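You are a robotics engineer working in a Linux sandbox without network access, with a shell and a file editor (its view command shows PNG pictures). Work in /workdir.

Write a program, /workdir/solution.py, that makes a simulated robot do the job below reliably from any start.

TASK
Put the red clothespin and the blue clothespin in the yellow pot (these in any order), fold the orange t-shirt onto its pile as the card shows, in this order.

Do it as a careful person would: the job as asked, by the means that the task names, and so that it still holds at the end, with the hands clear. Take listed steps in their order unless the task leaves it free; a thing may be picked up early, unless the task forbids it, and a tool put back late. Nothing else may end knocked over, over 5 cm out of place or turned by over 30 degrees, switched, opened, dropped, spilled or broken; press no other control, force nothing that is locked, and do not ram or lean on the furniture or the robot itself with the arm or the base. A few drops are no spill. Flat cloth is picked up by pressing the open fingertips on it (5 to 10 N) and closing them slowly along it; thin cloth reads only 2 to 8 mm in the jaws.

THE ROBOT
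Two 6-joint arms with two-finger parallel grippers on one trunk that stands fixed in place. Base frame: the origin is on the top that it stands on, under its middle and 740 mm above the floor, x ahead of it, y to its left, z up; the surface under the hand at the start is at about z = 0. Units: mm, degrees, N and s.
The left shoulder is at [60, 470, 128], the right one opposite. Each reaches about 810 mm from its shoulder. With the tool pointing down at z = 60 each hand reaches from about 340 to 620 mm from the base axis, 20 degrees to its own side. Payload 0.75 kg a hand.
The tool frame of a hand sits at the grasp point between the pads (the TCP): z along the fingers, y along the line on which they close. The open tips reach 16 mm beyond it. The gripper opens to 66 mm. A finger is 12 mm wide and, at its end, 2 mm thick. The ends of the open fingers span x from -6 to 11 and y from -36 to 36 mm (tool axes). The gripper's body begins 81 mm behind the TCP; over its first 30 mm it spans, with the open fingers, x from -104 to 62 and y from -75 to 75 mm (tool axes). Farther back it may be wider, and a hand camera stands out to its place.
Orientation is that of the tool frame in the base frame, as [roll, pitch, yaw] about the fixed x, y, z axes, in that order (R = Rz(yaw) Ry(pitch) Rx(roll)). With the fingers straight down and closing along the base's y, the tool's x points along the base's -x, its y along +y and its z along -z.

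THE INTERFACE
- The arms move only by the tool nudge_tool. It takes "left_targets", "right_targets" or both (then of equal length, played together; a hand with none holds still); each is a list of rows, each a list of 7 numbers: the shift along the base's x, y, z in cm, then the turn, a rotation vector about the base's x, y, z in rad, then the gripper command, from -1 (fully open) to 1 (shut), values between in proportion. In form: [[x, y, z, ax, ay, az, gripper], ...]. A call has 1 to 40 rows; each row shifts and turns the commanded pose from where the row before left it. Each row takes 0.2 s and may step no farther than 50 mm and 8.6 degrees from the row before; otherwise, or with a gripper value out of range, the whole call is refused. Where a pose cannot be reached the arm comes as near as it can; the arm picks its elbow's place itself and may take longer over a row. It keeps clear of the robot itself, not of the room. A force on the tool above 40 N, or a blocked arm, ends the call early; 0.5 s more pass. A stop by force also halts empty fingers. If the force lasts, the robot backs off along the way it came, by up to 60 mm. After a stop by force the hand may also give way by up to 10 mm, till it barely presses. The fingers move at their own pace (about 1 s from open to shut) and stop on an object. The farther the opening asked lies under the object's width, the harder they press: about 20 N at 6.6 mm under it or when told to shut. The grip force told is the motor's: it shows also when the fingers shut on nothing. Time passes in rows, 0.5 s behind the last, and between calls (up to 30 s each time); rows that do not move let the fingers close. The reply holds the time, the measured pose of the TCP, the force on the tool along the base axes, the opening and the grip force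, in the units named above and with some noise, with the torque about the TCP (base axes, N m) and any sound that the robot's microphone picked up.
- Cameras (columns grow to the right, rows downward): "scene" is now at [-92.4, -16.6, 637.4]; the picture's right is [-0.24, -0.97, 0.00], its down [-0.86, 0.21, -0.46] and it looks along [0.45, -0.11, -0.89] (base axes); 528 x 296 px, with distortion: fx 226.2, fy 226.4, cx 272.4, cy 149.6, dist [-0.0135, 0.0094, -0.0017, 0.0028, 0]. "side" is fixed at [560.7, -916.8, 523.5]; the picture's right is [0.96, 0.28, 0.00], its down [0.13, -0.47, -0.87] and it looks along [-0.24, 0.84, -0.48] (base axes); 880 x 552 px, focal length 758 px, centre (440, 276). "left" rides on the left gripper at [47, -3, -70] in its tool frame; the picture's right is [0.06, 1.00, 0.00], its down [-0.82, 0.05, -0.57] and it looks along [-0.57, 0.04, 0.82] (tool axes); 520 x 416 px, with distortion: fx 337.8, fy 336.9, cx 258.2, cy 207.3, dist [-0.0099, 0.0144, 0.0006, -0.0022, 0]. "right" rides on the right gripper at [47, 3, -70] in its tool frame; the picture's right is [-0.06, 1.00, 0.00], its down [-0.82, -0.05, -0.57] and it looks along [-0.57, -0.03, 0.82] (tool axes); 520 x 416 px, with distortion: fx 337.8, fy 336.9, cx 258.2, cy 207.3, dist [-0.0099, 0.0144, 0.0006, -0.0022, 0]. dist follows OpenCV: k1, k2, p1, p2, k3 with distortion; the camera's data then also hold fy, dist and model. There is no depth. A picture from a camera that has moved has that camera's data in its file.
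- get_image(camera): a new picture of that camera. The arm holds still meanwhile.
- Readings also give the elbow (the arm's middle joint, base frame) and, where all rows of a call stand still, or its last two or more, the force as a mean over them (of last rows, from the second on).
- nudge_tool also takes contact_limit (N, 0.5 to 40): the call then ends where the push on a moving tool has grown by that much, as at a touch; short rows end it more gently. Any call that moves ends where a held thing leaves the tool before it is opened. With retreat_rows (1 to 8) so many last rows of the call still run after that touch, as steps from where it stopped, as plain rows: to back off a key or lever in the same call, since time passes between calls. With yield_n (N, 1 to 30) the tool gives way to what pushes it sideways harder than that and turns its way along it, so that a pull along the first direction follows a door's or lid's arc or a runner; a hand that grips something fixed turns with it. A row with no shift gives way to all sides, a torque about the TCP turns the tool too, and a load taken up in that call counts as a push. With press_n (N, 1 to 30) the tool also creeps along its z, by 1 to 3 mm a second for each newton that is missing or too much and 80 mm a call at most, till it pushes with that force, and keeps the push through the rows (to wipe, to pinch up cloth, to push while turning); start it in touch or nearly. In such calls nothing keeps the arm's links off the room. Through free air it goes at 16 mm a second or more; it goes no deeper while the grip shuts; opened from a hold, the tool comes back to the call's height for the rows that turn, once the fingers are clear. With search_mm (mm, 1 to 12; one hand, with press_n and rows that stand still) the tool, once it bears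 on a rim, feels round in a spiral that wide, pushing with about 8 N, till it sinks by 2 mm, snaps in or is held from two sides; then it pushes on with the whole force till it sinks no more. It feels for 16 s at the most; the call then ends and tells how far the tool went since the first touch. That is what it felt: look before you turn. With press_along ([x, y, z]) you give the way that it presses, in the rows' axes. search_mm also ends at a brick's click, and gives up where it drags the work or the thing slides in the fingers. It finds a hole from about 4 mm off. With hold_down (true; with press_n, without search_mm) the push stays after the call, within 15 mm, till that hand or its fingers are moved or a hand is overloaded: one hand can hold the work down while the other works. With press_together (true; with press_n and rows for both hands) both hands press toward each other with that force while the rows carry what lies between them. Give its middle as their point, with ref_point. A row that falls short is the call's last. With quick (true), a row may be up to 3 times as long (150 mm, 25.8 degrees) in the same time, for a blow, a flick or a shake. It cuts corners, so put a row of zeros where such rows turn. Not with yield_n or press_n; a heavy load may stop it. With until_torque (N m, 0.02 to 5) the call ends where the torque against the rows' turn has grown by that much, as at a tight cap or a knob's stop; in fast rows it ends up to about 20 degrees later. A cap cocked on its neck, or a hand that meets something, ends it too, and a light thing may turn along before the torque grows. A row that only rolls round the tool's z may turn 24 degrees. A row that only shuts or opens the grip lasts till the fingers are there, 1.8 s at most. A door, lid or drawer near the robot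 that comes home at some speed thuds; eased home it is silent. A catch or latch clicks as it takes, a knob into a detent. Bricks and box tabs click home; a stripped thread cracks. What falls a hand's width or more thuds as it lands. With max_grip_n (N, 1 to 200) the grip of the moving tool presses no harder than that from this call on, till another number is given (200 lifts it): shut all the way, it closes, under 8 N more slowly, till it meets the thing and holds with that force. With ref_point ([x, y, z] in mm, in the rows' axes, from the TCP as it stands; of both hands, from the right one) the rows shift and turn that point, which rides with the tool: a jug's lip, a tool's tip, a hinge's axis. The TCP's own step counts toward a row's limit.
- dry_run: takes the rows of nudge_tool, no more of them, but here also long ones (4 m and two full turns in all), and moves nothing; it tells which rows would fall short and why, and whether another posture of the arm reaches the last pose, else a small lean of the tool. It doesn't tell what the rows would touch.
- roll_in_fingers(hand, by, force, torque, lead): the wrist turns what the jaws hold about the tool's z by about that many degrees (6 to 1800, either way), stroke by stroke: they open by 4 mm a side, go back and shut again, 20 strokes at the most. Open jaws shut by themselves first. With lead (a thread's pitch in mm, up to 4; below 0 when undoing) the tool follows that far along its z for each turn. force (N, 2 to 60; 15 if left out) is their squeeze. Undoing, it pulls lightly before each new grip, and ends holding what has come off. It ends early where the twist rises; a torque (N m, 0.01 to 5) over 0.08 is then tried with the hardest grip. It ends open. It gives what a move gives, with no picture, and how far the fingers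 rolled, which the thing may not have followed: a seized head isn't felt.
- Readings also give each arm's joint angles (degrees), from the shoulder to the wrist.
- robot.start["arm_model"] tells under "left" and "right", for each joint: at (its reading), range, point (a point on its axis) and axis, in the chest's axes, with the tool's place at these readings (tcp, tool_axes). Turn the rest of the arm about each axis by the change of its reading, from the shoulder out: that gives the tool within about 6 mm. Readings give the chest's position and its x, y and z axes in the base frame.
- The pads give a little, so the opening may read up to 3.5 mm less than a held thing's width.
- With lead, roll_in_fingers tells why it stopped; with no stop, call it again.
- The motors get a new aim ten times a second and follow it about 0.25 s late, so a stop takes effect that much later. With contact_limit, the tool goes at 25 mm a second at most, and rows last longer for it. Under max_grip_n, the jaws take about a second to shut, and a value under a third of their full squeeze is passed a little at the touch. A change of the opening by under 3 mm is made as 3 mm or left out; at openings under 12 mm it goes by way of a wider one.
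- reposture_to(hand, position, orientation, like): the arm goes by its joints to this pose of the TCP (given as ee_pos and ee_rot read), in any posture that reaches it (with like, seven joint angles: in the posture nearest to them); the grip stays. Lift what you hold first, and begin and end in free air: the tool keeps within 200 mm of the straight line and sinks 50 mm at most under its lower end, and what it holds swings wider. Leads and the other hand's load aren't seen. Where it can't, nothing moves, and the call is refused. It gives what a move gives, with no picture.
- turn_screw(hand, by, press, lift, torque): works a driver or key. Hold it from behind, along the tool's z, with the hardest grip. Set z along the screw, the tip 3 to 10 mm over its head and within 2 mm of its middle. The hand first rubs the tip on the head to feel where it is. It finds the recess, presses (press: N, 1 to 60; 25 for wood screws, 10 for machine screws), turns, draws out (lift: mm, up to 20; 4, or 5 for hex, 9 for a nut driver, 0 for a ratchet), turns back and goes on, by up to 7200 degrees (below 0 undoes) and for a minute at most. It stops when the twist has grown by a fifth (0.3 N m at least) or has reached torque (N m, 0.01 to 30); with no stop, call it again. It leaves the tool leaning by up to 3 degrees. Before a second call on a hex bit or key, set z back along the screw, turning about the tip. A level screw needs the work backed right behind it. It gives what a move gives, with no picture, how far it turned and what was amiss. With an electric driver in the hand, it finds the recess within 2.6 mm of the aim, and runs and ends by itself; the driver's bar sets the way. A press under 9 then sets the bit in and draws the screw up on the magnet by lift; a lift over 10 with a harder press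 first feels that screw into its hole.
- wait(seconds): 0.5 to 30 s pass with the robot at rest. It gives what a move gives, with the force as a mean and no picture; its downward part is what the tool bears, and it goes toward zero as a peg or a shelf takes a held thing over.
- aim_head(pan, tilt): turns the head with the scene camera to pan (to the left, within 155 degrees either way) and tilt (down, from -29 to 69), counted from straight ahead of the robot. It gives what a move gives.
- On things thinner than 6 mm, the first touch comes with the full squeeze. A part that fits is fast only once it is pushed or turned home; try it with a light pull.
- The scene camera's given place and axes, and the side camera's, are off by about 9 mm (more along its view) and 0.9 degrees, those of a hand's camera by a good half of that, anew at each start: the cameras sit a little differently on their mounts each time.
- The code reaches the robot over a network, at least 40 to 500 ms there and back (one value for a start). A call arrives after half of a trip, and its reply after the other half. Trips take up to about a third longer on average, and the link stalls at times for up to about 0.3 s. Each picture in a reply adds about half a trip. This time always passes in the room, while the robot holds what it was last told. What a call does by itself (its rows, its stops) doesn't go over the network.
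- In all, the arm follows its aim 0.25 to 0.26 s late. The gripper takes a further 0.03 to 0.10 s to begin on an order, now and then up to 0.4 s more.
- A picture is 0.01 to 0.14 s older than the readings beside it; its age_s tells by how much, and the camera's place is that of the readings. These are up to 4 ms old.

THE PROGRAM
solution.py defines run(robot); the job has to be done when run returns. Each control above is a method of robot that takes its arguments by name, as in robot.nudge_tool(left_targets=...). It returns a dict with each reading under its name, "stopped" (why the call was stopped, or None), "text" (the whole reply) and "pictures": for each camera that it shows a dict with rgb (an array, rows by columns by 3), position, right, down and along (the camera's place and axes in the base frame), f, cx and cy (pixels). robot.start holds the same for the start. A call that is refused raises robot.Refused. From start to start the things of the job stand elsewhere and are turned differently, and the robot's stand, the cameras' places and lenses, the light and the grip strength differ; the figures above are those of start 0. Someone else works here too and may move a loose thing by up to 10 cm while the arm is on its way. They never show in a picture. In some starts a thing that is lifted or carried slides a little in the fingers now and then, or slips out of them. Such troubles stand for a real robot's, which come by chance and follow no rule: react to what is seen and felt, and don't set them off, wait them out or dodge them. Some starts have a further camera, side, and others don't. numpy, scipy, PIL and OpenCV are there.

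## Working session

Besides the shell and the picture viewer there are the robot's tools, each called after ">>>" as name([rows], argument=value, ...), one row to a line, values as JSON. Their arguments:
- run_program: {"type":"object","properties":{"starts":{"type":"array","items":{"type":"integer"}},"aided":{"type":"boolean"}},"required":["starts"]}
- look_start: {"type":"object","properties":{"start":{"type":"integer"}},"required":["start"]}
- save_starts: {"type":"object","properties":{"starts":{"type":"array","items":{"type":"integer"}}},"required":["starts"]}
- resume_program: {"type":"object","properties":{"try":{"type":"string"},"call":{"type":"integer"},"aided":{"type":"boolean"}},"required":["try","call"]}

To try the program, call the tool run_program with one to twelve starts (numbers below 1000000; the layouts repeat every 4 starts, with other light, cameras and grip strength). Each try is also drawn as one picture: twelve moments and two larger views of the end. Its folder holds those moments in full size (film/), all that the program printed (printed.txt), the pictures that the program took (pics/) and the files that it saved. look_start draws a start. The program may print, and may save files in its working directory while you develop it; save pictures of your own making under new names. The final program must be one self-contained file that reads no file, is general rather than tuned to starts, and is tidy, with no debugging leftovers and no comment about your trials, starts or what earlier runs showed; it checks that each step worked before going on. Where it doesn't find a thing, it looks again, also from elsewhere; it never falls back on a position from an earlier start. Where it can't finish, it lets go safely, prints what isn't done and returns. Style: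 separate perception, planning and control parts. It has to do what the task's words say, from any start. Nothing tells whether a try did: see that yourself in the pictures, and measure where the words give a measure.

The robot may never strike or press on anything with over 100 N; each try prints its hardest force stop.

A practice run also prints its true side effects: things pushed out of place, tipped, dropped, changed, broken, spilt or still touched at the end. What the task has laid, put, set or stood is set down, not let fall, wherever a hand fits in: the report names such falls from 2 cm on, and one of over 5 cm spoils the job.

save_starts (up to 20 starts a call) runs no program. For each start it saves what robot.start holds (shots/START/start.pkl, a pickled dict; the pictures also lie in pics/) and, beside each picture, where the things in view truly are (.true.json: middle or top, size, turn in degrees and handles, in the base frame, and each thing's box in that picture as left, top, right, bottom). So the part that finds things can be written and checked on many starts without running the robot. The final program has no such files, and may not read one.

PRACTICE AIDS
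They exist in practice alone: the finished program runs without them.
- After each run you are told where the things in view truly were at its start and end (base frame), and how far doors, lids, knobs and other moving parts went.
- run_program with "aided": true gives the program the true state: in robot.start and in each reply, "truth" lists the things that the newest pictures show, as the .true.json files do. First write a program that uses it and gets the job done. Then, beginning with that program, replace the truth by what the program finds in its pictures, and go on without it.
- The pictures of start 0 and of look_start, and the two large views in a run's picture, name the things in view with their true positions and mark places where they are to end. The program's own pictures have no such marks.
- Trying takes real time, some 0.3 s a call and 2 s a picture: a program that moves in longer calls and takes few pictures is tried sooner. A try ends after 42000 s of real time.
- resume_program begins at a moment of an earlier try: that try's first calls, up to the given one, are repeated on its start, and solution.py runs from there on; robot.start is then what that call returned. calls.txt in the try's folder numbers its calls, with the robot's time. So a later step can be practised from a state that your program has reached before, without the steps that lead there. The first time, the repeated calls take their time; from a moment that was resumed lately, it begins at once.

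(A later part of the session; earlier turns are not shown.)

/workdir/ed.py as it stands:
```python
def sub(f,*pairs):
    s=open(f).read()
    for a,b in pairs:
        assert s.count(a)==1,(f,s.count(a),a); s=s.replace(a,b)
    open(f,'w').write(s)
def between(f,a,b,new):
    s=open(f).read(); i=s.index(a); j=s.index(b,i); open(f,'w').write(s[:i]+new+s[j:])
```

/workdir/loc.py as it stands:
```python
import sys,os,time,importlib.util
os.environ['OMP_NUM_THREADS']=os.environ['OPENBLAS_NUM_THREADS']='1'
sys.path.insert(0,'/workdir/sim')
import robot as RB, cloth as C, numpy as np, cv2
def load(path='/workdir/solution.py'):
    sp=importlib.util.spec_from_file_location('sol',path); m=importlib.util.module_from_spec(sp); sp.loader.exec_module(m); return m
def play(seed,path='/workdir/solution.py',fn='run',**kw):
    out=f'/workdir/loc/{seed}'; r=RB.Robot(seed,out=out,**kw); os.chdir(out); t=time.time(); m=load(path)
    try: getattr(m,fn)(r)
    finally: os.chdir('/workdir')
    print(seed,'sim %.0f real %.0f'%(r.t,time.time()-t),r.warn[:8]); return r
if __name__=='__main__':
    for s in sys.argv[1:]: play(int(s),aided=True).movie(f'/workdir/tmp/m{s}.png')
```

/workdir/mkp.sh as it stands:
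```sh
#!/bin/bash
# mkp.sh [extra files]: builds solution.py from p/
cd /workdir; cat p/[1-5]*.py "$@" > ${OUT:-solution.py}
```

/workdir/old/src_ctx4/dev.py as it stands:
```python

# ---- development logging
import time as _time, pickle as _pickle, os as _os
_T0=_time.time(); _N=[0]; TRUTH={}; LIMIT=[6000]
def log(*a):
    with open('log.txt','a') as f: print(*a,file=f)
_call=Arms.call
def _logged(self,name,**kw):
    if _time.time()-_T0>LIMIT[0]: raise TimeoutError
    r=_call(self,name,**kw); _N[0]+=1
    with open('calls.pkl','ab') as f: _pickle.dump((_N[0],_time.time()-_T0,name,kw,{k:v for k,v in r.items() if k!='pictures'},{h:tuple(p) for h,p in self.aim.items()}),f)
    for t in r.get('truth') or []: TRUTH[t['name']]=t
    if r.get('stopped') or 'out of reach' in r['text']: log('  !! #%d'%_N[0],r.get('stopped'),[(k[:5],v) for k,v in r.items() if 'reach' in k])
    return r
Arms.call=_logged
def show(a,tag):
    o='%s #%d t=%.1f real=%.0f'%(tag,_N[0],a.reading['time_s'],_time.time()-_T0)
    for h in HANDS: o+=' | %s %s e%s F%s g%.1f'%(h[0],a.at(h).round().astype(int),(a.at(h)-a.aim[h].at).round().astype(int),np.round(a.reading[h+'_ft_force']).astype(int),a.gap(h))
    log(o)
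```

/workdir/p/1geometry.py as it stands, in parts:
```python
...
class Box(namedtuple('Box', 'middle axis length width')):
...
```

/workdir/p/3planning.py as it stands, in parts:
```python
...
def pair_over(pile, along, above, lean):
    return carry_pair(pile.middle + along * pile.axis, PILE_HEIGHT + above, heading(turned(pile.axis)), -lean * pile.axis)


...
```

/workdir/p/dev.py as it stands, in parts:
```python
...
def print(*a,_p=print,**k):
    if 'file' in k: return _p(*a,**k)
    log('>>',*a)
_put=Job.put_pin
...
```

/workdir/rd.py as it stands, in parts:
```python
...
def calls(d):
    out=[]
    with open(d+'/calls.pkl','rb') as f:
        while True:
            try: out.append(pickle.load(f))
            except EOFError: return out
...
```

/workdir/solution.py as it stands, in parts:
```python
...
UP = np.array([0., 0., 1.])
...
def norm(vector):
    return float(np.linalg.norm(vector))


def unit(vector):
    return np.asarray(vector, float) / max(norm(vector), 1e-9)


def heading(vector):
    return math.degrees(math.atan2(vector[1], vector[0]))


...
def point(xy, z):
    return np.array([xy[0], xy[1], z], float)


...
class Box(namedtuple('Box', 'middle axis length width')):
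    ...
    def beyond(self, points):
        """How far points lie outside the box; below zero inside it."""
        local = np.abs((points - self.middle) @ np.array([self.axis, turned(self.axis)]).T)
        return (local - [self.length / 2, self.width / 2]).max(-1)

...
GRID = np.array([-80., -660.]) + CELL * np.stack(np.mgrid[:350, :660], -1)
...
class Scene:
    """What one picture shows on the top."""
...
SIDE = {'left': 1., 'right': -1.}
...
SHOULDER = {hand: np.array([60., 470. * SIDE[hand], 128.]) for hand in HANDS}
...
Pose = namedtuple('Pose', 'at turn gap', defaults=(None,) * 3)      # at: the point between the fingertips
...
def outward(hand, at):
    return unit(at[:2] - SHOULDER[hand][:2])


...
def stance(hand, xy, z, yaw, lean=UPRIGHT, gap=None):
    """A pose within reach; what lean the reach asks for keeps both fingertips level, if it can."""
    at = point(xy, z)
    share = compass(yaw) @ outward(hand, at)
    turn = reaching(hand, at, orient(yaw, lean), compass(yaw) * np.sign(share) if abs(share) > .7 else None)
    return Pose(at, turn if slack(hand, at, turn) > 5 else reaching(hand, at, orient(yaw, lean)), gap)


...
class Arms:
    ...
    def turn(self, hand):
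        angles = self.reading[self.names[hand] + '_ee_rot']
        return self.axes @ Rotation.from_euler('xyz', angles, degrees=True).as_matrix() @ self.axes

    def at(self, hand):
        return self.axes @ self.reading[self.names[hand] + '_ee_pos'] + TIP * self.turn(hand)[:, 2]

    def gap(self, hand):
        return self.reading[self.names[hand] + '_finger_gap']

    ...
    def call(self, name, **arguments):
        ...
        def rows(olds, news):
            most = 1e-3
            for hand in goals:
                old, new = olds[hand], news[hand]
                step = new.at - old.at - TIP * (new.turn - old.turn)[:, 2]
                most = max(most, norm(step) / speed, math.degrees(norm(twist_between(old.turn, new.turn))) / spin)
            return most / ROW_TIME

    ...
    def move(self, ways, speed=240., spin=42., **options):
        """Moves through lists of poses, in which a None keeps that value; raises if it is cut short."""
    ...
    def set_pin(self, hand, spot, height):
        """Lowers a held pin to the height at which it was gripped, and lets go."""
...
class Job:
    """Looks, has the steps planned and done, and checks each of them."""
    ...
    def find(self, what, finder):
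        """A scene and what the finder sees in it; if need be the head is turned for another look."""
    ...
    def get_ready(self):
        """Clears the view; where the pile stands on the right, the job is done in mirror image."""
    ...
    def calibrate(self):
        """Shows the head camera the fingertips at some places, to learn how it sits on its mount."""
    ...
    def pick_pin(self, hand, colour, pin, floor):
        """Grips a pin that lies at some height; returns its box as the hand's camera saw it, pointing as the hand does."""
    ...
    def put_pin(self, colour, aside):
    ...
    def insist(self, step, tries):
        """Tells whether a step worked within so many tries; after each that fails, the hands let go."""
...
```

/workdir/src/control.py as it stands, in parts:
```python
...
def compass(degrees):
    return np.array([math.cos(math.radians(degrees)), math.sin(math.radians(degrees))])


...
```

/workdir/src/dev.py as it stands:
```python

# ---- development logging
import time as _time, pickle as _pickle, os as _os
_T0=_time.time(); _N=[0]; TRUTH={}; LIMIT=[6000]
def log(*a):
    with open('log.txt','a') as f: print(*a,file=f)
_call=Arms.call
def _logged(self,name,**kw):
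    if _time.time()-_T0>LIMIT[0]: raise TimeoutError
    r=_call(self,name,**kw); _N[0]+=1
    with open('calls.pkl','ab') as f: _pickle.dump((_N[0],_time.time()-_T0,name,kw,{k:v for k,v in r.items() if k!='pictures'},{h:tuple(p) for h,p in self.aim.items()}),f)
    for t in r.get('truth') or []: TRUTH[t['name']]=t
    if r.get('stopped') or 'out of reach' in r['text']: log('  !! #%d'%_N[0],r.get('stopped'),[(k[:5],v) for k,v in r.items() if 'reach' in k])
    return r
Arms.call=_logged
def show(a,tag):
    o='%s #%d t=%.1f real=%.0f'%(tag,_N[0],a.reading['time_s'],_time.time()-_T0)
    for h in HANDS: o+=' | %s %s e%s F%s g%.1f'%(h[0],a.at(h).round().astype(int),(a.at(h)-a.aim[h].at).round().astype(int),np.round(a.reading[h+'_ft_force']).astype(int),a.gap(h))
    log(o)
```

```bash
cd /workdir && cat > exp/kin.py <<'E'

def tour(job,hand,rows):
    a=job.arms; s=SIDE[hand]
    for (x,y,z) in ((130,170,60),(250,210,70),(400,170,60),(370,-60,125),(200,-60,125)):
        xy=np.array([x,y*s]); base=heading(outward(hand,xy))
        for dy,lean in ((-90,(0,0)),(-45,(25,0)),(0,(0,0)),(0,(0,25)),(45,(-25,0)),(90,(0,0)),(90,(0,-25))):
            p=stance(hand,xy,z,base+dy,np.array(lean,float)*(1,s))
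            try:
                a.move({hand:[p._replace(at=point(xy,max(z,125)))]*(dy==-90)+[p]},speed=200,spin=60)
                a.move({hand:[Pose()]*2})
                r=a.call('get_image',camera=hand)
            except Trouble as e: log('tr',str(e)); continue
            t=[t for t in r['truth'] if t['name']=='red clothespin']
            if t: rows.append((hand,a.at(hand),a.turn(hand),r[hand+'_joint angles'],t[0],a.gap(hand),r[hand+'_ft_force']))
        a.move({hand:[Pose(point(xy,130))]})
def _run(robot):
    job=Job(robot); a=job.arms; rows=[]
    job.get_ready(); job.calibrate()
    job.insist(lambda:job.put_pin('blue',16),1)
    scene,pot=job.find('pot',Scene.pot); pin=scene.pin('red',within=pot.beyond(GRID)>4)
    pin=job.pick_pin('right','red',pin,0.); h=a.at('right')[2]
    a.move({'right':[Pose(a.aim['right'].at+125*UP)]},max_grip_n=200)
    tour(job,'right',rows); _pickle.dump(rows,open('kin.pkl','wb'))
    spot=np.array([125.,135.])
    a.move({'right':[stance('right',spot,130,100),stance('right',spot,66,100)]}); a.set_pin('right',spot,h)
    pin=job.find('pin',lambda s:s.pin('red'))[1]
    job.pick_pin('left','red',pin,0.)
    a.move({'left':[Pose(a.aim['left'].at+125*UP)]},max_grip_n=200)
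    tour(job,'left',rows); _pickle.dump(rows,open('kin.pkl','wb'))
E
python3 - <<'E'
from ed import *
sub('/workdir/p/dev.py',("    log('>>',*a)","    log('>>',' '.join(map(str,a)))"))
E
./mkp.sh p/dev.py exp/kin.py; python3 -c "import ast;ast.parse(open('solution.py').read())"
```

```text
(no output)
```

>>> run_program(starts=[80,73,74,78,75], aided=true)

```text
start 80: the program ran to its end; ended at 57 s after 52 calls; force stops 0; side effects: airer peg0 is still touched; picture: runs/031_start80/film.png
truly, at the start (base frame, mm): red clothespin middle [393.0, -392.0, 9.0], turned 75.0 degrees; yellow pot top [259.0, -334.0, 4.0], turned 101.0 degrees; blue clothespin middle [389.0, -338.0, 9.0], turned 91.0 degrees; orange t-shirt middle [283.0, -14.0, 33.0], its own corners (two of the hem, then the upper outer ends) [[362.0, -7.0, 1.0], [290.0, -19.0, 1.0], [232.0, 85.0, 1.0], [337.0, -90.0, 1.0]], the middle of its top edge [197.0, 9.0, 5.0], 20% lying open; folded green t-shirt middle [298.0, 400.0, 31.0], turned 88.0 degrees; folded blue t-shirt middle [288.0, 399.0, 10.0], turned 85.0 degrees; pot middle [259.0, -334.0, 20.0], turned 101.0 degrees; softener parts tray middle [215.0, 440.0, -182.0], turned 90.0 degrees
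truly, at the end (base frame, mm): red clothespin middle [132.0, -170.0, 69.0], turned 73.0 degrees; yellow pot top [259.0, -334.0, 4.0], turned 101.0 degrees; blue clothespin middle [255.0, -318.0, 13.0], turned 98.0 degrees; orange t-shirt middle [283.0, -14.0, 33.0], its own corners (two of the hem, then the upper outer ends) [[362.0, -7.0, 1.0], [290.0, -19.0, 1.0], [232.0, 85.0, 1.0], [337.0, -90.0, 1.0]], the middle of its top edge [197.0, 9.0, 5.0], 20% lying open; pot middle [259.0, -334.0, 20.0], turned 101.0 degrees; trim tray middle [215.0, -120.0, -183.0], turned 90.0 degrees; folded green t-shirt middle [298.0, 400.0, 31.0], turned 88.0 degrees; folded blue t-shirt middle [288.0, 399.0, 10.0], turned 85.0 degrees; folding card middle [-160.0, 5.0, 133.0], turned 91.0 degrees; cartridge tray middle [215.0, -400.0, -183.0], turned 90.0 degrees; ring nut middle [140.0, -445.0, -178.0], turned 90.0 degrees; red cartridge middle [220.0, -445.0, -155.0], turned 90.0 degrees; arm tray middle [-75.0, -400.0, -183.0], turned 90.0 degrees; detergent parts tray middle [215.0, 160.0, -183.0], turned 90.0 degrees; mesh strainer middle [300.0, -485.0, -175.0], turned 90.0 degrees

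start 73: the program ran to its end; ended at 63 s after 49 calls; force stops 0; side effects: airer peg0 is still touched; picture: runs/031_start73/film.png
truly, at the start (base frame, mm): red clothespin middle [408.0, -382.0, 9.0], turned 75.0 degrees; yellow pot top [251.0, -377.0, 4.0], turned 71.0 degrees; blue clothespin middle [385.0, -325.0, 9.0], turned 90.0 degrees; orange t-shirt middle [284.0, -12.0, 34.0], its own corners (two of the hem, then the upper outer ends) [[278.0, -53.0, 1.0], [258.0, -3.0, 2.0], [277.0, 103.0, 1.0], [343.0, -49.0, 1.0]], the middle of its top edge [276.0, 24.0, 44.0], 18% lying open; folded green t-shirt middle [318.0, 414.0, 31.0], turned 73.0 degrees; folded blue t-shirt middle [308.0, 412.0, 10.0], turned 70.0 degrees; pot middle [251.0, -377.0, 20.0], turned 71.0 degrees
truly, at the end (base frame, mm): red clothespin middle [132.0, -169.0, 69.0], turned 76.0 degrees; blue clothespin middle [260.0, -366.0, 13.0], turned 70.0 degrees; orange t-shirt middle [284.0, -12.0, 34.0], its own corners (two of the hem, then the upper outer ends) [[278.0, -53.0, 1.0], [258.0, -3.0, 2.0], [277.0, 103.0, 1.0], [343.0, -49.0, 1.0]], the middle of its top edge [276.0, 24.0, 44.0], 18% lying open; pot middle [251.0, -377.0, 20.0], turned 71.0 degrees; folded green t-shirt middle [318.0, 414.0, 31.0], turned 73.0 degrees; folding card middle [-159.0, -24.0, 133.0], turned 90.0 degrees; folded blue t-shirt middle [308.0, 412.0, 10.0], turned 70.0 degrees

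start 74: the program ran to its end; ended at 60 s after 49 calls; force stops 0; side effects: airer peg0 is still touched; picture: runs/031_start74/film.png
truly, at the start (base frame, mm): red clothespin middle [404.0, -373.0, 9.0], turned 99.0 degrees; yellow pot top [251.0, -357.0, 4.0], turned 81.0 degrees; blue clothespin middle [386.0, -312.0, 9.0], turned 82.0 degrees; orange t-shirt middle [287.0, 14.0, 33.0], its own corners (two of the hem, then the upper outer ends) [[208.0, 7.0, 1.0], [280.0, 19.0, 1.0], [338.0, -85.0, 1.0], [233.0, 90.0, 1.0]], the middle of its top edge [373.0, -9.0, 5.0], 20% lying open; pot middle [251.0, -357.0, 20.0], turned 81.0 degrees
truly, at the end (base frame, mm): red clothespin middle [140.0, -175.0, 68.0], turned 84.0 degrees; blue clothespin middle [252.0, -335.0, 13.0], turned 89.0 degrees; orange t-shirt middle [287.0, 14.0, 33.0], its own corners (two of the hem, then the upper outer ends) [[208.0, 7.0, 1.0], [280.0, 19.0, 1.0], [338.0, -85.0, 1.0], [233.0, 90.0, 1.0]], the middle of its top edge [373.0, -9.0, 5.0], 20% lying open; pot middle [251.0, -357.0, 20.0], turned 81.0 degrees; folded green t-shirt middle [369.0, 414.0, 31.0], turned 82.0 degrees; folded blue t-shirt middle [359.0, 417.0, 10.0], turned 79.0 degrees; folding card middle [-160.0, 28.0, 133.0], turned 91.0 degrees

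start 78: the program ran to its end; ended at 67 s after 50 calls; force stops 0; side effects: airer peg0 is still touched; picture: runs/031_start78/film.png
truly, at the start (base frame, mm): red clothespin middle [404.0, -373.0, 9.0], turned 99.0 degrees; yellow pot top [251.0, -357.0, 4.0], turned 81.0 degrees; blue clothespin middle [386.0, -312.0, 9.0], turned 82.0 degrees; orange t-shirt middle [287.0, 14.0, 33.0], its own corners (two of the hem, then the upper outer ends) [[208.0, 7.0, 1.0], [280.0, 19.0, 1.0], [338.0, -85.0, 1.0], [233.0, 90.0, 1.0]], the middle of its top edge [373.0, -9.0, 5.0], 20% lying open; pot middle [251.0, -357.0, 20.0], turned 81.0 degrees
truly, at the end (base frame, mm): red clothespin middle [141.0, -173.0, 71.0], turned 81.0 degrees; blue clothespin middle [256.0, -337.0, 13.0], turned 86.0 degrees; orange t-shirt middle [287.0, 14.0, 33.0], its own corners (two of the hem, then the upper outer ends) [[208.0, 7.0, 1.0], [280.0, 19.0, 1.0], [338.0, -85.0, 1.0], [233.0, 90.0, 1.0]], the middle of its top edge [373.0, -9.0, 5.0], 20% lying open; pot middle [251.0, -357.0, 20.0], turned 81.0 degrees; folded green t-shirt middle [369.0, 414.0, 31.0], turned 82.0 degrees; folded blue t-shirt middle [359.0, 417.0, 10.0], turned 79.0 degrees; folding card middle [-160.0, 28.0, 133.0], turned 91.0 degrees

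start 75: the program ran to its end; ended at 59 s after 49 calls; force stops 0; side effects: airer peg0 is still touched; picture: runs/031_start75/film.png
truly, at the start (base frame, mm): red clothespin middle [345.0, -358.0, 9.0], turned 103.0 degrees; yellow pot top [180.0, -294.0, 4.0], turned 83.0 degrees; blue clothespin middle [332.0, -272.0, 9.0], turned 76.0 degrees; orange t-shirt middle [236.0, 61.0, 34.0], its own corners (two of the hem, then the upper outer ends) [[242.0, 103.0, 1.0], [262.0, 53.0, 2.0], [243.0, -53.0, 1.0], [177.0, 99.0, 1.0]], the middle of its top edge [244.0, 26.0, 44.0], 18% lying open; folded green t-shirt middle [334.0, 453.0, 31.0], turned 93.0 degrees; folded blue t-shirt middle [324.0, 448.0, 10.0], turned 90.0 degrees; pot middle [180.0, -294.0, 20.0], turned 83.0 degrees
truly, at the end (base frame, mm): red clothespin middle [123.0, -165.0, 67.0], turned 78.0 degrees; yellow pot top [180.0, -294.0, 4.0], turned 83.0 degrees; blue clothespin middle [183.0, -282.0, 13.0], turned 85.0 degrees; orange t-shirt middle [236.0, 61.0, 34.0], its own corners (two of the hem, then the upper outer ends) [[242.0, 103.0, 1.0], [262.0, 53.0, 2.0], [243.0, -53.0, 1.0], [177.0, 99.0, 1.0]], the middle of its top edge [244.0, 26.0, 44.0], 18% lying open; pot middle [180.0, -294.0, 20.0], turned 83.0 degrees; folded green t-shirt middle [334.0, 453.0, 31.0], turned 93.0 degrees; folded blue t-shirt middle [324.0, 448.0, 10.0], turned 90.0 degrees; folding card middle [-196.0, 42.0, 133.0], turned 97.0 degrees
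```

```bash
cd /workdir; tail -12 runs/031_start80/log.txt | cut -c1-220; ls runs/031_start80/pics | tr '\n' ' '
```

```text
#52 t57 r2 CRASH Traceback (most recent call last):
  File "solution.py", line 1667, in run
    try: _run(robot)
         ~~~~^^^^^^^
  File "solution.py", line 1693, in _run
    tour(job,'right',rows); _pickle.dump(rows,open('kin.pkl','wb'))
    ~~~~^^^^^^^^^^^^^^^^^^
  File "solution.py", line 1684, in tour
    if t: rows.append((hand,a.at(hand),a.turn(hand),r[hand+'_joint angles'],t[0],a.gap(hand),r[hand+'_ft_force']))
                                                    ~^^^^^^^^^^^^^^^^^^^^^^
KeyError: 'right_joint angles'

000_left.json 000_left.png 000_right.json 000_right.png 000_scene.json 000_scene.png 000_side.json 000_side.png 003_scene.json 003_scene.png 004_scene.json 004_scene.png 006_scene.json 006_scene.png 009_scene.json 009_scene.png 012_scene.json 012_scene.png 015_scene.json 015_scene.png 018_scene.json 018_scene.png 019_scene.json 019_scene.png 021_right.json 021_right.png 031_right.json 031_right.png 038_scene.json 038_scene.png 040_right.json 040_right.png 045_scene.json 045_scene.png 047_right.json 047_right.png 058_right.json 058_right.png 
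```

```bash
cd /workdir && head -8 runs/031_start80/log.txt | cut -c1-200; python3 - <<'E'
from ed import *
sub('/workdir/exp/kin.py',("r[hand+'_joint angles'],t[0],a.gap(hand),r[hand+'_ft_force']","a.reading[hand+'_joint angles'],t[0],a.gap(hand),a.reading[hand+'_ft_force']"),("    job.insist(lambda:job.put_pin('blue',16),1)\n",""))
import pickle
f=open('/workdir/runs/031_start80/calls.pkl','rb')
for i in range(52):
    n,t,name,kw,r,aim=pickle.load(f)
    if n>49: print(name,list(r))
E
./mkp.sh p/dev.py exp/kin.py; cat > tmp/r6.py <<'E'
import cv2,numpy as np,glob
ims=[]
for s in (80,73,74,78,75):
    f=sorted(glob.glob(f'runs/031_start{s}/pics/*_right.png'))[3]; ims.append(cv2.imread(f))
ims.append(ims[0]*0)
cv2.imwrite('tmp/a.png',np.vstack([np.hstack(ims[:3]),np.hstack(ims[3:])]))
E
./py tmp/r6.py
```

```text
#17 t18 r0 camera [0,2,6] 6 res 0.5
#26 t27 r1 pin blue box([392,-340] 179 80x22) box([387,-337] 3 74x17) r [383,-338,1] e[-4,-1,-1] L0 g14.5
#29 t30 r1 way [-7,-15] box([264,-333] 8 89x109) [259,-320,66] ([259,-334,20] [265,-319,74])
#38 t40 r1 in pot blue False ([259,-334,20] [255,-318,13])
#38 t40 r1 >> trouble: the blue clothespin does not lie in the pot
#38 t40 r1 RECOVER 
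#38 t40 r1 let go 
#48 t51 r2 pin red box([396,-394] 164 81x19) box([391,-389] -12 76x17) r [389,-390,1] e[-4,0,-2] L0 g14.4
nudge_tool ['stopped', 'text', 'time_s', 'left_ee_pos', 'left_ee_rot', 'left_ft_force', 'left_ft_torque', 'left_finger_gap', 'left_gripper_force', 'left_joint angles', 'left_elbow', 'right_ee_pos', 'right_ee_rot', 'right_ft_force', 'right_ft_torque', 'right_finger_gap', 'right_gripper_force', 'right_joint angles', 'right_elbow', "right joints allow a turn about the tool's z of", 'chest position', 'chest axes', 'head pan, tilt', 'truth']
nudge_tool ['stopped', 'text', 'time_s', 'left_ee_pos', 'left_ee_rot', 'left_ft_force', 'left_mean force', 'left_ft_torque', 'left_finger_gap', 'left_gripper_force', 'left_joint angles', 'left_elbow', 'right_ee_pos', 'right_ee_rot', 'right_ft_force', 'right_mean force', 'right_ft_torque', 'right_finger_gap', 'right_gripper_force', 'right_joint angles', 'right_elbow', "right joints allow a turn about the tool's z of", 'chest position', 'chest axes', 'head pan, tilt', 'truth']
get_image ['stopped', 'text', 'taken', 'truth']
```

View /workdir/tmp/a.png

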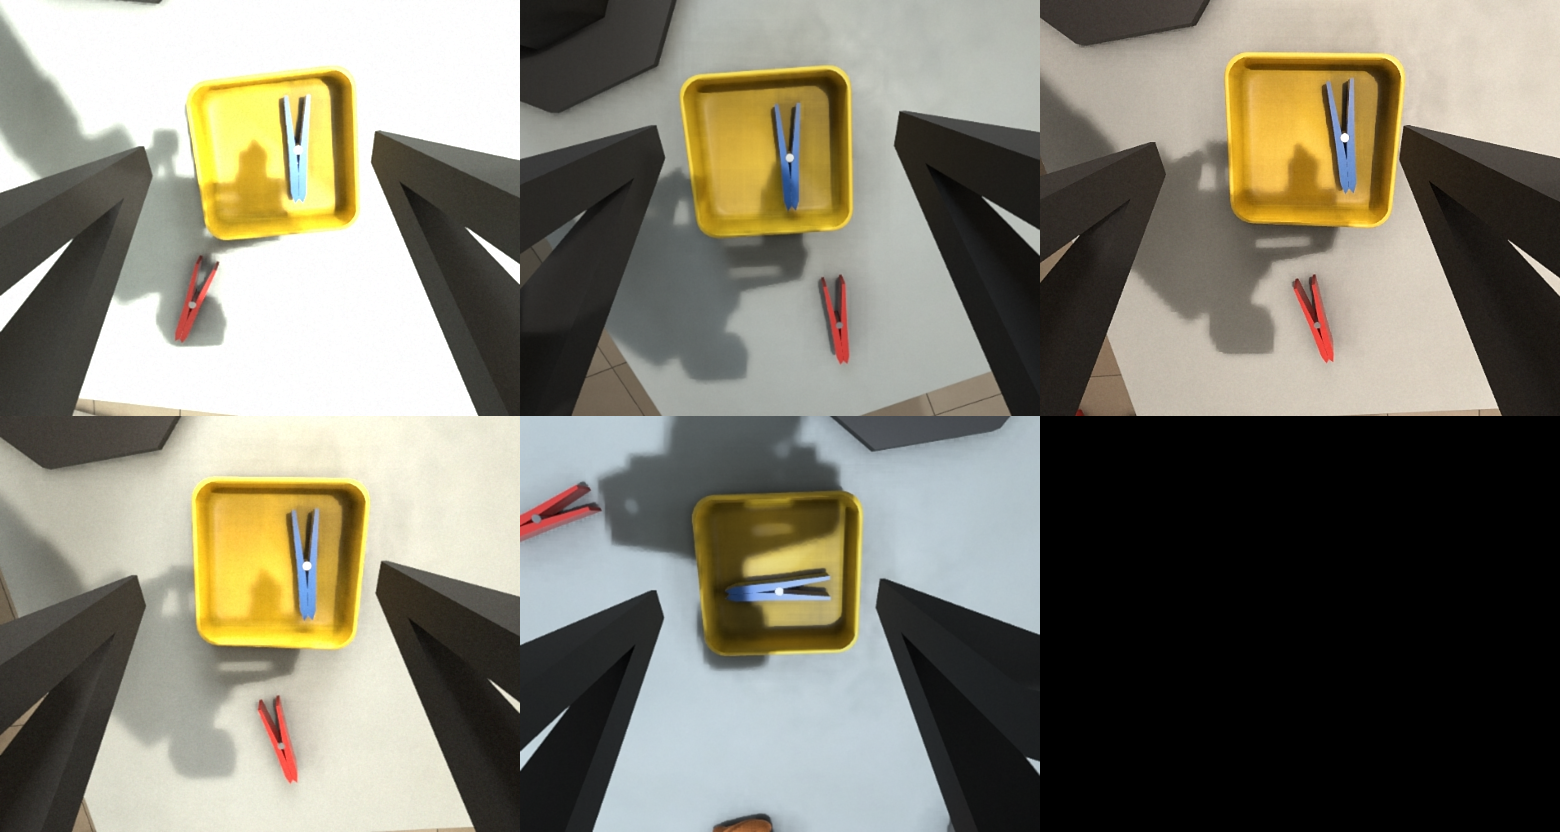

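```bash
cd /workdir && ./py - <<'E'
import cv2,numpy as np
i=cv2.imread('runs/031_start80/pics/040_right.png'); h=cv2.cvtColor(i.astype(np.float32)/255,cv2.COLOR_BGR2HSV)[90:205,275:315].reshape(-1,3)
b=h[(h[:,0]>120)&(h[:,0]<260)&(h[:,1]>.14)]
print(len(b),np.percentile(b[:,0],(5,25,50,75,95)),np.percentile(b[:,1],(5,25,50,75,95)))
E
```

```text
853 [178.63632202 179.99996948 188.00001526 195.2542572  206.54335022] [0.15055521 0.18823525 0.25098035 0.30830035 0.35722104]
```

>>> run_program(starts=[80,73,74,78,75], aided=true)

```text
start 80: the program ran to its end; ended at 281 s after 262 calls; force stops 0; side effects: airer peg0 is still touched; picture: runs/032_start80/film.png
truly, at the start (base frame, mm): red clothespin middle [393.0, -392.0, 9.0], turned 75.0 degrees; yellow pot top [259.0, -334.0, 4.0], turned 101.0 degrees; blue clothespin middle [389.0, -338.0, 9.0], turned 91.0 degrees; orange t-shirt middle [283.0, -14.0, 33.0], its own corners (two of the hem, then the upper outer ends) [[362.0, -7.0, 1.0], [290.0, -19.0, 1.0], [232.0, 85.0, 1.0], [337.0, -90.0, 1.0]], the middle of its top edge [197.0, 9.0, 5.0], 20% lying open; folded green t-shirt middle [298.0, 400.0, 31.0], turned 88.0 degrees; folded blue t-shirt middle [288.0, 399.0, 10.0], turned 85.0 degrees; pot middle [259.0, -334.0, 20.0], turned 101.0 degrees; softener parts tray middle [215.0, 440.0, -182.0], turned 90.0 degrees
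truly, at the end (base frame, mm): red clothespin middle [197.0, -58.0, 119.0], turned -73.0 degrees; yellow pot top [259.0, -334.0, 4.0], turned 101.0 degrees; blue clothespin middle [389.0, -338.0, 9.0], turned 91.0 degrees; orange t-shirt middle [283.0, -14.0, 33.0], its own corners (two of the hem, then the upper outer ends) [[362.0, -7.0, 1.0], [290.0, -19.0, 1.0], [232.0, 85.0, 1.0], [337.0, -90.0, 1.0]], the middle of its top edge [197.0, 9.0, 5.0], 20% lying open; pot middle [259.0, -334.0, 20.0], turned 101.0 degrees; trim tray middle [215.0, -120.0, -183.0], turned 90.0 degrees; folding card middle [-160.0, 5.0, 133.0], turned 91.0 degrees; detergent parts tray middle [215.0, 160.0, -183.0], turned 90.0 degrees
truly, parts that move: green mailer left outer wall turns from 90 (shut) to 0 (open) degrees: -0 at the start, -0 to -0 on the way, -0 at the end; green mailer left wall top turns from 90 (shut) to 0 (open) degrees: 0 at the start, 0 to 0 on the way, 0 at the end; green mailer left inner wall turns from 90 (shut) to 0 (open) degrees: 0 at the start, 0 to 0 on the way, 0 at the end; green mailer left front ear turns from 90 (shut) to 0 (open) degrees: -0 at the start, -0 to -0 on the way, -0 at the end; green mailer front wall turns from 90 (shut) to 0 (open) degrees: 0 at the start, 0 to 0 on the way, 0 at the end

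start 73: the program ran to its end; ended at 329 s after 262 calls; force stops 0; side effects: airer peg0 is still touched; picture: runs/032_start73/film.png
truly, at the start (base frame, mm): red clothespin middle [408.0, -382.0, 9.0], turned 75.0 degrees; yellow pot top [251.0, -377.0, 4.0], turned 71.0 degrees; blue clothespin middle [385.0, -325.0, 9.0], turned 90.0 degrees; orange t-shirt middle [284.0, -12.0, 34.0], its own corners (two of the hem, then the upper outer ends) [[278.0, -53.0, 1.0], [258.0, -3.0, 2.0], [277.0, 103.0, 1.0], [343.0, -49.0, 1.0]], the middle of its top edge [276.0, 24.0, 44.0], 18% lying open; folded green t-shirt middle [318.0, 414.0, 31.0], turned 73.0 degrees; folded blue t-shirt middle [308.0, 412.0, 10.0], turned 70.0 degrees; pot middle [251.0, -377.0, 20.0], turned 71.0 degrees
truly, at the end (base frame, mm): red clothespin middle [201.0, -58.0, 116.0], turned -77.0 degrees; yellow pot top [251.0, -377.0, 4.0], turned 71.0 degrees; blue clothespin middle [385.0, -325.0, 9.0], turned 90.0 degrees; orange t-shirt middle [283.0, -12.0, 34.0], its own corners (two of the hem, then the upper outer ends) [[278.0, -53.0, 1.0], [258.0, -3.0, 2.0], [277.0, 103.0, 1.0], [343.0, -49.0, 1.0]], the middle of its top edge [276.0, 25.0, 44.0], 18% lying open; pot middle [251.0, -377.0, 20.0], turned 71.0 degrees; folding card middle [-159.0, -24.0, 133.0], turned 90.0 degrees
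truly, parts that move: green mailer left outer wall turns from 90 (shut) to 0 (open) degrees: -0 at the start, -0 to -0 on the way, -0 at the end; green mailer left wall top turns from 90 (shut) to 0 (open) degrees: 0 at the start, 0 to 0 on the way, 0 at the end; green mailer left inner wall turns from 90 (shut) to 0 (open) degrees: 0 at the start, 0 to 0 on the way, 0 at the end; green mailer left front ear turns from 90 (shut) to 0 (open) degrees: -0 at the start, -0 to -0 on the way, -0 at the end; green mailer front wall turns from 90 (shut) to 0 (open) degrees: 0 at the start, 0 to 0 on the way, 0 at the end; green mailer right outer wall turns from 90 (shut) to 0 (open) degrees: -0 at the start, -0 to -0 on the way, -0 at the end

start 74: the program ran to its end; ended at 307 s after 262 calls; force stops 0; side effects: airer peg0 is still touched; picture: runs/032_start74/film.png
truly, at the start (base frame, mm): red clothespin middle [404.0, -373.0, 9.0], turned 99.0 degrees; yellow pot top [251.0, -357.0, 4.0], turned 81.0 degrees; blue clothespin middle [386.0, -312.0, 9.0], turned 82.0 degrees; orange t-shirt middle [287.0, 14.0, 33.0], its own corners (two of the hem, then the upper outer ends) [[208.0, 7.0, 1.0], [280.0, 19.0, 1.0], [338.0, -85.0, 1.0], [233.0, 90.0, 1.0]], the middle of its top edge [373.0, -9.0, 5.0], 20% lying open; pot middle [251.0, -357.0, 20.0], turned 81.0 degrees
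truly, at the end (base frame, mm): red clothespin middle [193.0, -55.0, 127.0], turned -73.0 degrees; yellow pot top [251.0, -357.0, 4.0], turned 81.0 degrees; blue clothespin middle [386.0, -312.0, 9.0], turned 82.0 degrees; orange t-shirt middle [287.0, 14.0, 32.0], its own corners (two of the hem, then the upper outer ends) [[208.0, 7.0, 1.0], [280.0, 19.0, 1.0], [338.0, -85.0, 1.0], [233.0, 90.0, 1.0]], the middle of its top edge [373.0, -9.0, 5.0], 20% lying open; pot middle [251.0, -357.0, 20.0], turned 81.0 degrees; folding card middle [-160.0, 28.0, 133.0], turned 91.0 degrees

start 78: the program ran to its end; ended at 341 s after 262 calls; force stops 0; side effects: airer peg0 is still touched; picture: runs/032_start78/film.png
truly, at the start (base frame, mm): red clothespin middle [404.0, -373.0, 9.0], turned 99.0 degrees; yellow pot top [251.0, -357.0, 4.0], turned 81.0 degrees; blue clothespin middle [386.0, -312.0, 9.0], turned 82.0 degrees; orange t-shirt middle [287.0, 14.0, 33.0], its own corners (two of the hem, then the upper outer ends) [[208.0, 7.0, 1.0], [280.0, 19.0, 1.0], [338.0, -85.0, 1.0], [233.0, 90.0, 1.0]], the middle of its top edge [373.0, -9.0, 5.0], 20% lying open; pot middle [251.0, -357.0, 20.0], turned 81.0 degrees
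truly, at the end (base frame, mm): red clothespin middle [197.0, -56.0, 127.0], turned -74.0 degrees; yellow pot top [251.0, -357.0, 4.0], turned 81.0 degrees; blue clothespin middle [386.0, -312.0, 9.0], turned 82.0 degrees; orange t-shirt middle [287.0, 15.0, 32.0], its own corners (two of the hem, then the upper outer ends) [[208.0, 7.0, 1.0], [280.0, 19.0, 1.0], [338.0, -85.0, 1.0], [233.0, 90.0, 1.0]], the middle of its top edge [373.0, -9.0, 5.0], 20% lying open; pot middle [251.0, -357.0, 20.0], turned 81.0 degrees; folding card middle [-160.0, 28.0, 133.0], turned 91.0 degrees

start 75: the program ran to its end; ended at 308 s after 262 calls; force stops 0; side effects: airer peg0 is still touched; picture: runs/032_start75/film.png
truly, at the start (base frame, mm): red clothespin middle [345.0, -358.0, 9.0], turned 103.0 degrees; yellow pot top [180.0, -294.0, 4.0], turned 83.0 degrees; blue clothespin middle [332.0, -272.0, 9.0], turned 76.0 degrees; orange t-shirt middle [236.0, 61.0, 34.0], its own corners (two of the hem, then the upper outer ends) [[242.0, 103.0, 1.0], [262.0, 53.0, 2.0], [243.0, -53.0, 1.0], [177.0, 99.0, 1.0]], the middle of its top edge [244.0, 26.0, 44.0], 18% lying open; folded green t-shirt middle [334.0, 453.0, 31.0], turned 93.0 degrees; folded blue t-shirt middle [324.0, 448.0, 10.0], turned 90.0 degrees; pot middle [180.0, -294.0, 20.0], turned 83.0 degrees
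truly, at the end (base frame, mm): red clothespin middle [204.0, -59.0, 120.0], turned -70.0 degrees; yellow pot top [180.0, -294.0, 4.0], turned 83.0 degrees; blue clothespin middle [332.0, -272.0, 9.0], turned 76.0 degrees; orange t-shirt middle [236.0, 62.0, 34.0], its own corners (two of the hem, then the upper outer ends) [[242.0, 103.0, 1.0], [262.0, 53.0, 2.0], [243.0, -53.0, 1.0], [177.0, 99.0, 1.0]], the middle of its top edge [244.0, 24.0, 43.0], 18% lying open; pot middle [180.0, -294.0, 20.0], turned 83.0 degrees; folding card middle [-196.0, 42.0, 133.0], turned 97.0 degrees
```

```bash
cd /workdir; cat > tmp/k1.py <<'E'
import pickle,numpy as np,sys
from scipy.optimize import least_squares
from scipy.spatial.transform import Rotation as Ro
import loc
m=loc.load('/workdir/solution.py')
np.set_printoptions(precision=1,suppress=True,linewidth=200)
def axes(hand,at,R):
    # joint points and axes from the tip pose
    S=m.SHOULDER[hand]; W=at-216*R[:,2]; w=W-S; span=np.linalg.norm(w)
    ah=m.point(m.unit(w[:2]),0); lat=np.cross(m.UP,ah)
    line=np.arctan2(np.hypot(*w[:2]),w[2]); up=line-np.arccos(np.clip((306**2+span**2-300**2)/(2*306*span),-1,1))
    E=S+306*(ah*np.sin(up)+m.UP*np.cos(up)); f=m.unit(W-E); p=m.unit(np.cross(f,R[:,2]))
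    return [(S,m.UP),(S,lat),(E,lat),(W,f),(W,p),(W,R[:,2])]
def J(hand,at,R): return np.array([np.cross(a,at-p) for p,a in axes(hand,at,R)]).T*np.pi/180
for s in (80,73,74,78,75):
    rows=pickle.load(open(f'runs/032_start{s}/kin.pkl','rb'))
    for hand in ('right','left'):
        r=[x for x in rows if x[0]==hand]
        d=np.array([np.array(x[4]['centre'])-x[1] for x in r])
        out=[]
        for name,cols in (('tool',lambda x:x[2]),('tool+base',lambda x:np.hstack([x[2],np.eye(3)])),('tool+joints',lambda x:np.hstack([x[2],J(hand,x[1],x[2])[:,:5]])),('all',lambda x:np.hstack([x[2],J(hand,x[1],x[2])[:,:5],np.eye(3)]))):
            A=np.vstack([cols(x) for x in r]); c=np.linalg.lstsq(A,d.ravel(),rcond=None)[0]
            res=(A@c-d.ravel()).reshape(-1,3); out.append('%s %s'%(name,res.std(0)))
            if name=='tool+joints': keep=c
        print(s,hand,len(r),*out,keep)
E
./py tmp/k1.py
```

```text
80 right 35 tool [1.2 0.9 0.9] tool+base [1.2 0.8 0.8] tool+joints [1.  0.7 0.4] all [1.  0.7 0.4] [-3.  -0.2 -7.3  0.3  0.3 -0.3 -0.5  0.2]
80 left 35 tool [1.8 1.5 1. ] tool+base [1.5 1.  1.1] tool+joints [1.2 1.  0.6] all [0.9 0.6 0.4] [ 1.9 -0.2 -6.2 -0.  -0.3  0.5 -1.  -1.2]
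73 right 35 tool [2.8 2.1 2. ] tool+base [2.5 2.  2.2] tool+joints [1.6 1.2 0.9] all [1.5 1.  0.5] [-3.4  0.2 -7.3 -0.6  0.1 -0.1  2.3 -0. ]
73 left 35 tool [3.  3.  2.1] tool+base [2.4 3.1 1.9] tool+joints [2.8 2.7 1.4] all [2.2 2.4 0.9] [-3.  -0.5 -7.6 -0.9  0.   0.3  1.2 -1.4]
74 right 35 tool [3.9 2.8 4.1] tool+base [3.5 2.3 4.3] tool+joints [0.8 1.1 0.9] all [0.4 0.3 0.3] [-4.2  0.4 -7.1  1.1  0.2 -0.3 -4.1  0.3]
74 left 35 tool [1.  0.9 0.9] tool+base [0.9 0.8 0.9] tool+joints [0.3 0.4 0.4] all [0.3 0.3 0.3] [ 2.5  0.  -8.6  0.4 -0.   0.1 -1.4 -0.1]
78 right 35 tool [3.9 2.8 3.9] tool+base [3.6 2.4 4.1] tool+joints [0.8 1.1 0.9] all [0.3 0.4 0.3] [ 0.8 -0.3 -7.3  1.1  0.2 -0.4 -4.1  0.4]
78 left 35 tool [1.  0.8 0.9] tool+base [0.9 0.7 1. ] tool+joints [0.4 0.5 0.4] all [0.3 0.3 0.3] [ 0.2 -0.  -8.3  0.4 -0.1  0.1 -1.4 -0.1]
75 right 35 tool [2.4 1.5 1.3] tool+base [1.4 1.1 1.3] tool+joints [1.1 1.6 0.9] all [0.8 0.7 0.5] [ 9.7  0.  -9.1  0.2  0.1  0.1  0.8 -0.9]
75 left 35 tool [3.4 3.2 2. ] tool+base [2.2 2.1 1.8] tool+joints [2.4 2.6 1.3] all [1.4 1.4 0.7] [-8.3  0.3 -8.2 -0.7 -0.1  0.5 -0.5 -2. ]
```

```bash
cd /workdir && cat >> tmp/k1.py <<'E'
print()
def poses(hand):
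    s=m.SIDE[hand]; P={}
    for i,(x,y) in enumerate(((150,115),(385,185))):
        sp=np.array([x,y*s]); aw=m.unit(sp-(-92,0)); P['cal%d'%i]=m.stance(hand,sp,72,m.heading(aw),-22*aw)
    yaw=-89 if s>0 else 70; y=185 if s>0 else -160
    P['held']=m.stance(hand,(98 if s>0 else 68,y),16,yaw); P['nearend']=m.stance(hand,(225,y),17,yaw,np.array([-30.,0]))
    P['fargr']=m.stance(hand,(370 if s>0 else 410,y),2,yaw); P['farend']=m.stance(hand,(240,y),17,yaw,np.array([30.,0]))
    P['hemgr']=m.stance(hand,(285 if s>0 else 185,175),2,-90 if s>0 else 90,np.array([-17.*s,0])); P['hemend']=m.stance(hand,(290 if s>0 else 180,-140),30,-90 if s>0 else 90,np.array([-17.*s,0]))
    P['pack']=m.stance(hand,(240+62*s,-40),10,0,np.array([-18.*s,-20]))
    P['draw']=m.pair_over(m.Box(np.array([305.,145]),m.compass(-13),210,174),108,26,40)[hand]
    return P
for s in (80,73,74,75):
    rows=pickle.load(open(f'runs/032_start{s}/kin.pkl','rb'))
    for hand in ('right','left'):
        r=[x for x in rows if x[0]==hand]
        d=np.array([np.array(x[4]['centre'])-x[1] for x in r])
        A=np.vstack([np.hstack([x[2],J(hand,x[1],x[2])[:,:5],np.eye(3)]) for x in r]); c=np.linalg.lstsq(A,d.ravel(),rcond=None)[0]
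        print(s,hand,c[3:],' '.join('%s%s'%(k,np.round(J(hand,p.at,p.turn)[:,:5]@c[3:8]+c[8:]).astype(int).tolist()) for k,p in poses(hand).items()).replace(', ',','))
        if s in(73,75):
            res=(d.ravel()-A@c).reshape(-1,3); print('    ',np.round([x[2].T@e for x,e in zip(r,res)])[:,0].astype(int).tolist())
E
./py tmp/k1.py | tail -13
```

```text
80 right [ 0.2  0.2 -0.4 -0.6  0.5 -0.5  1.1 -1.8] cal0[-1,1,-2] cal1[-1,1,-2] held[0,2,-1] nearend[0,1,-2] fargr[0,1,-1] farend[1,3,0] hemgr[-1,1,-1] hemend[0,2,-1] pack[0,2,0] draw[-3,1,-3]
80 left [ 0.3 -0.1  0.3 -0.6 -1.5 -4.  -0.2  2. ] cal0[-1,-4,2] cal1[0,-3,1] held[-4,-4,1] nearend[-1,-3,0] fargr[-1,-3,1] farend[-6,-2,0] hemgr[-1,-3,1] hemend[1,-3,4] pack[0,-3,3] draw[-1,-3,0]
73 right [-0.8  0.  -0.5  2.1 -0.1 -2.9 -1.  -2.4] cal0[-2,5,2] cal1[0,3,2] held[-5,3,-1] nearend[-1,5,1] fargr[-1,2,-1] farend[-3,-2,-3] hemgr[-1,0,-2] hemend[-4,0,-2] pack[-4,0,-4] draw[4,-1,6]
     [-2, -1, -2, 0, -1, -2, -1, -1, -2, -1, -1, -1, -1, -1, -1, -1, -2, -1, -1, -1, -1, -1, -2, 0, 0, 0, 2, 3, 4, 3, 3, 3, 2, 3, 3]
73 left [-0.3  0.3  0.5  1.8 -1.6 -5.7 -3.6  5.6] cal0[-1,-2,-1] cal1[-2,-1,-2] held[-2,-5,2] nearend[-2,0,-2] fargr[-2,-3,1] farend[-6,-8,3] hemgr[-2,-1,-1] hemend[-2,-4,-3] pack[-2,-3,-3] draw[-3,-3,-5]
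     [4, 2, 3, 1, 2, 4, 4, 5, 2, 2, 2, 1, 4, 3, 4, 2, 0, 0, -1, 2, 0, -4, -4, -4, -4, -2, -2, -3, -4, -3, -4, -4, -3, -3, -2]
74 right [ 1.2  0.1  0.2 -3.9  0.9  4.   3.4 -0.1] cal0[3,-6,-6] cal1[1,-4,-5] held[8,-1,-1] nearend[2,-7,-4] fargr[3,-2,-1] farend[7,6,5] hemgr[2,2,1] hemend[8,2,2] pack[8,3,5] draw[-7,2,-13]
74 left [ 0.5  0.  -0.1 -1.3 -0.2 -1.2  0.6 -0.6] cal0[-1,-2,1] cal1[0,-2,1] held[-2,-1,0] nearend[0,-3,1] fargr[-1,-1,0] farend[-2,2,-2] hemgr[-1,-2,0] hemend[1,-1,3] pack[1,-1,2] draw[1,-1,1]
75 right [-0.2  0.1 -0.3  0.4 -1.  -5.8  0.2 -1.5] cal0[-2,5,-1] cal1[-1,3,-2] held[-6,6,-1] nearend[-2,4,-2] fargr[-1,3,-1] farend[-6,5,-2] hemgr[-5,4,0] hemend[-6,5,-1] pack[-5,5,-3] draw[0,2,0]
     [-1, -1, -1, -1, -1, -1, 0, -1, -2, -2, -1, -1, -1, -1, 0, 2, 1, 1, 1, 1, 1, 1, 1, 0, 0, 0, 0, 1, 1, 0, 0, 1, 0, 1, 1]
75 left [ 0.   0.1  0.2  0.5 -2.4 -9.9 -2.7  2.6] cal0[-4,-7,-1] cal1[-3,-5,-2] held[-7,-9,1] nearend[-4,-5,-3] fargr[-3,-6,1] farend[-11,-10,0] hemgr[-3,-5,-1] hemend[-3,-7,0] pack[-3,-6,-1] draw[-4,-6,-5]
     [2, 0, 1, 1, 1, 2, 3, 3, 1, 0, 1, 0, 1, 1, 2, 1, 1, 1, 1, 2, 1, -1, 0, -1, -1, -1, -1, -2, -3, -2, -3, -2, -4, -3, -3]
```

```bash
cd /workdir && cat > tmp/r7.py <<'E'
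import glob,re,pickle,numpy as np
for d in sorted(glob.glob('runs/029_start*')+glob.glob('runs/030_start*'),key=lambda s:(int(s.split('start')[1])%4,int(s.split('start')[1]))):
    s=int(d.split('start')[1]); L=open(d+'/log.txt').read().split('\n'); C={}
    f=open(d+'/calls.pkl','rb')
    while 1:
        try: n,t,name,kw,r,aim=pickle.load(f)
        except EOFError: break
        C[n]=(name,kw,r,aim)
    o=[]
    for i,l in enumerate(L[:-2]):
        if ' pinch {' in l and ('g54' in l or l.count('g50')==2) and 'pinched' in L[i+1]:
            a,b=int(l.split()[0][1:]),int(L[i+1].split()[0][1:]); q=[]
            for n in range(a+1,b+1):
                name,kw,r,aim=C[n]
                if 'press_n' in kw and len(kw.get('left_targets',kw.get('right_targets')))==1:
                    q.append('/'.join('%.1f'%r[h+'_finger_gap'] if h+'_targets' in kw else '-' for h in ('left','right')))
            o.append(('PACK ' if 'g54' in l else 'hem ')+' '.join(q))
    if o: print(s%4,s,' | '.join(o))
E
./py tmp/r7.py
```

```text
0 60 hem 3.1/3.1 | PACK 5.4/5.4
0 64 hem 3.6/3.5 | PACK 7.5/8.4
0 68 hem 3.6/3.6 | PACK 4.8/6.5
0 72 hem 3.4/2.8 | PACK 6.8/6.2
0 80 hem 3.4/4.2 | PACK 6.5/6.5
1 69 hem 3.3/3.3 | PACK 6.9/6.6
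1 73 hem 3.6/3.2 | PACK 5.6/6.4
1 77 hem 3.2/3.5 | PACK 7.7/7.0
1 81 hem 3.5/3.1 | PACK 7.8/8.2
2 62 hem 3.1/3.1 | PACK 3.4/6.5 4.7/-
2 66 hem 3.0/3.4 | PACK 5.1/6.1
2 70 hem 4.1/3.5 | PACK 2.8/5.0 6.9/-
2 74 hem 3.5/2.8 | PACK 4.7/1.9 -/0.0 -/8.2 | hem 2.8/4.3
2 78 hem 3.3/3.8 | PACK 4.3/3.3 6.6/7.8
2 82 hem 3.3/3.5 | PACK 3.3/4.0 4.4/4.8 | hem 2.9/3.3
3 63 hem 3.1/3.1 | PACK 6.0/2.7 -/5.8
3 75 hem 3.4/3.4 | PACK 6.7/5.0
3 79 hem 3.1/3.3 | PACK 6.4/4.0 -/4.6
3 83 hem 3.0/4.0 | PACK 7.3/5.6
```

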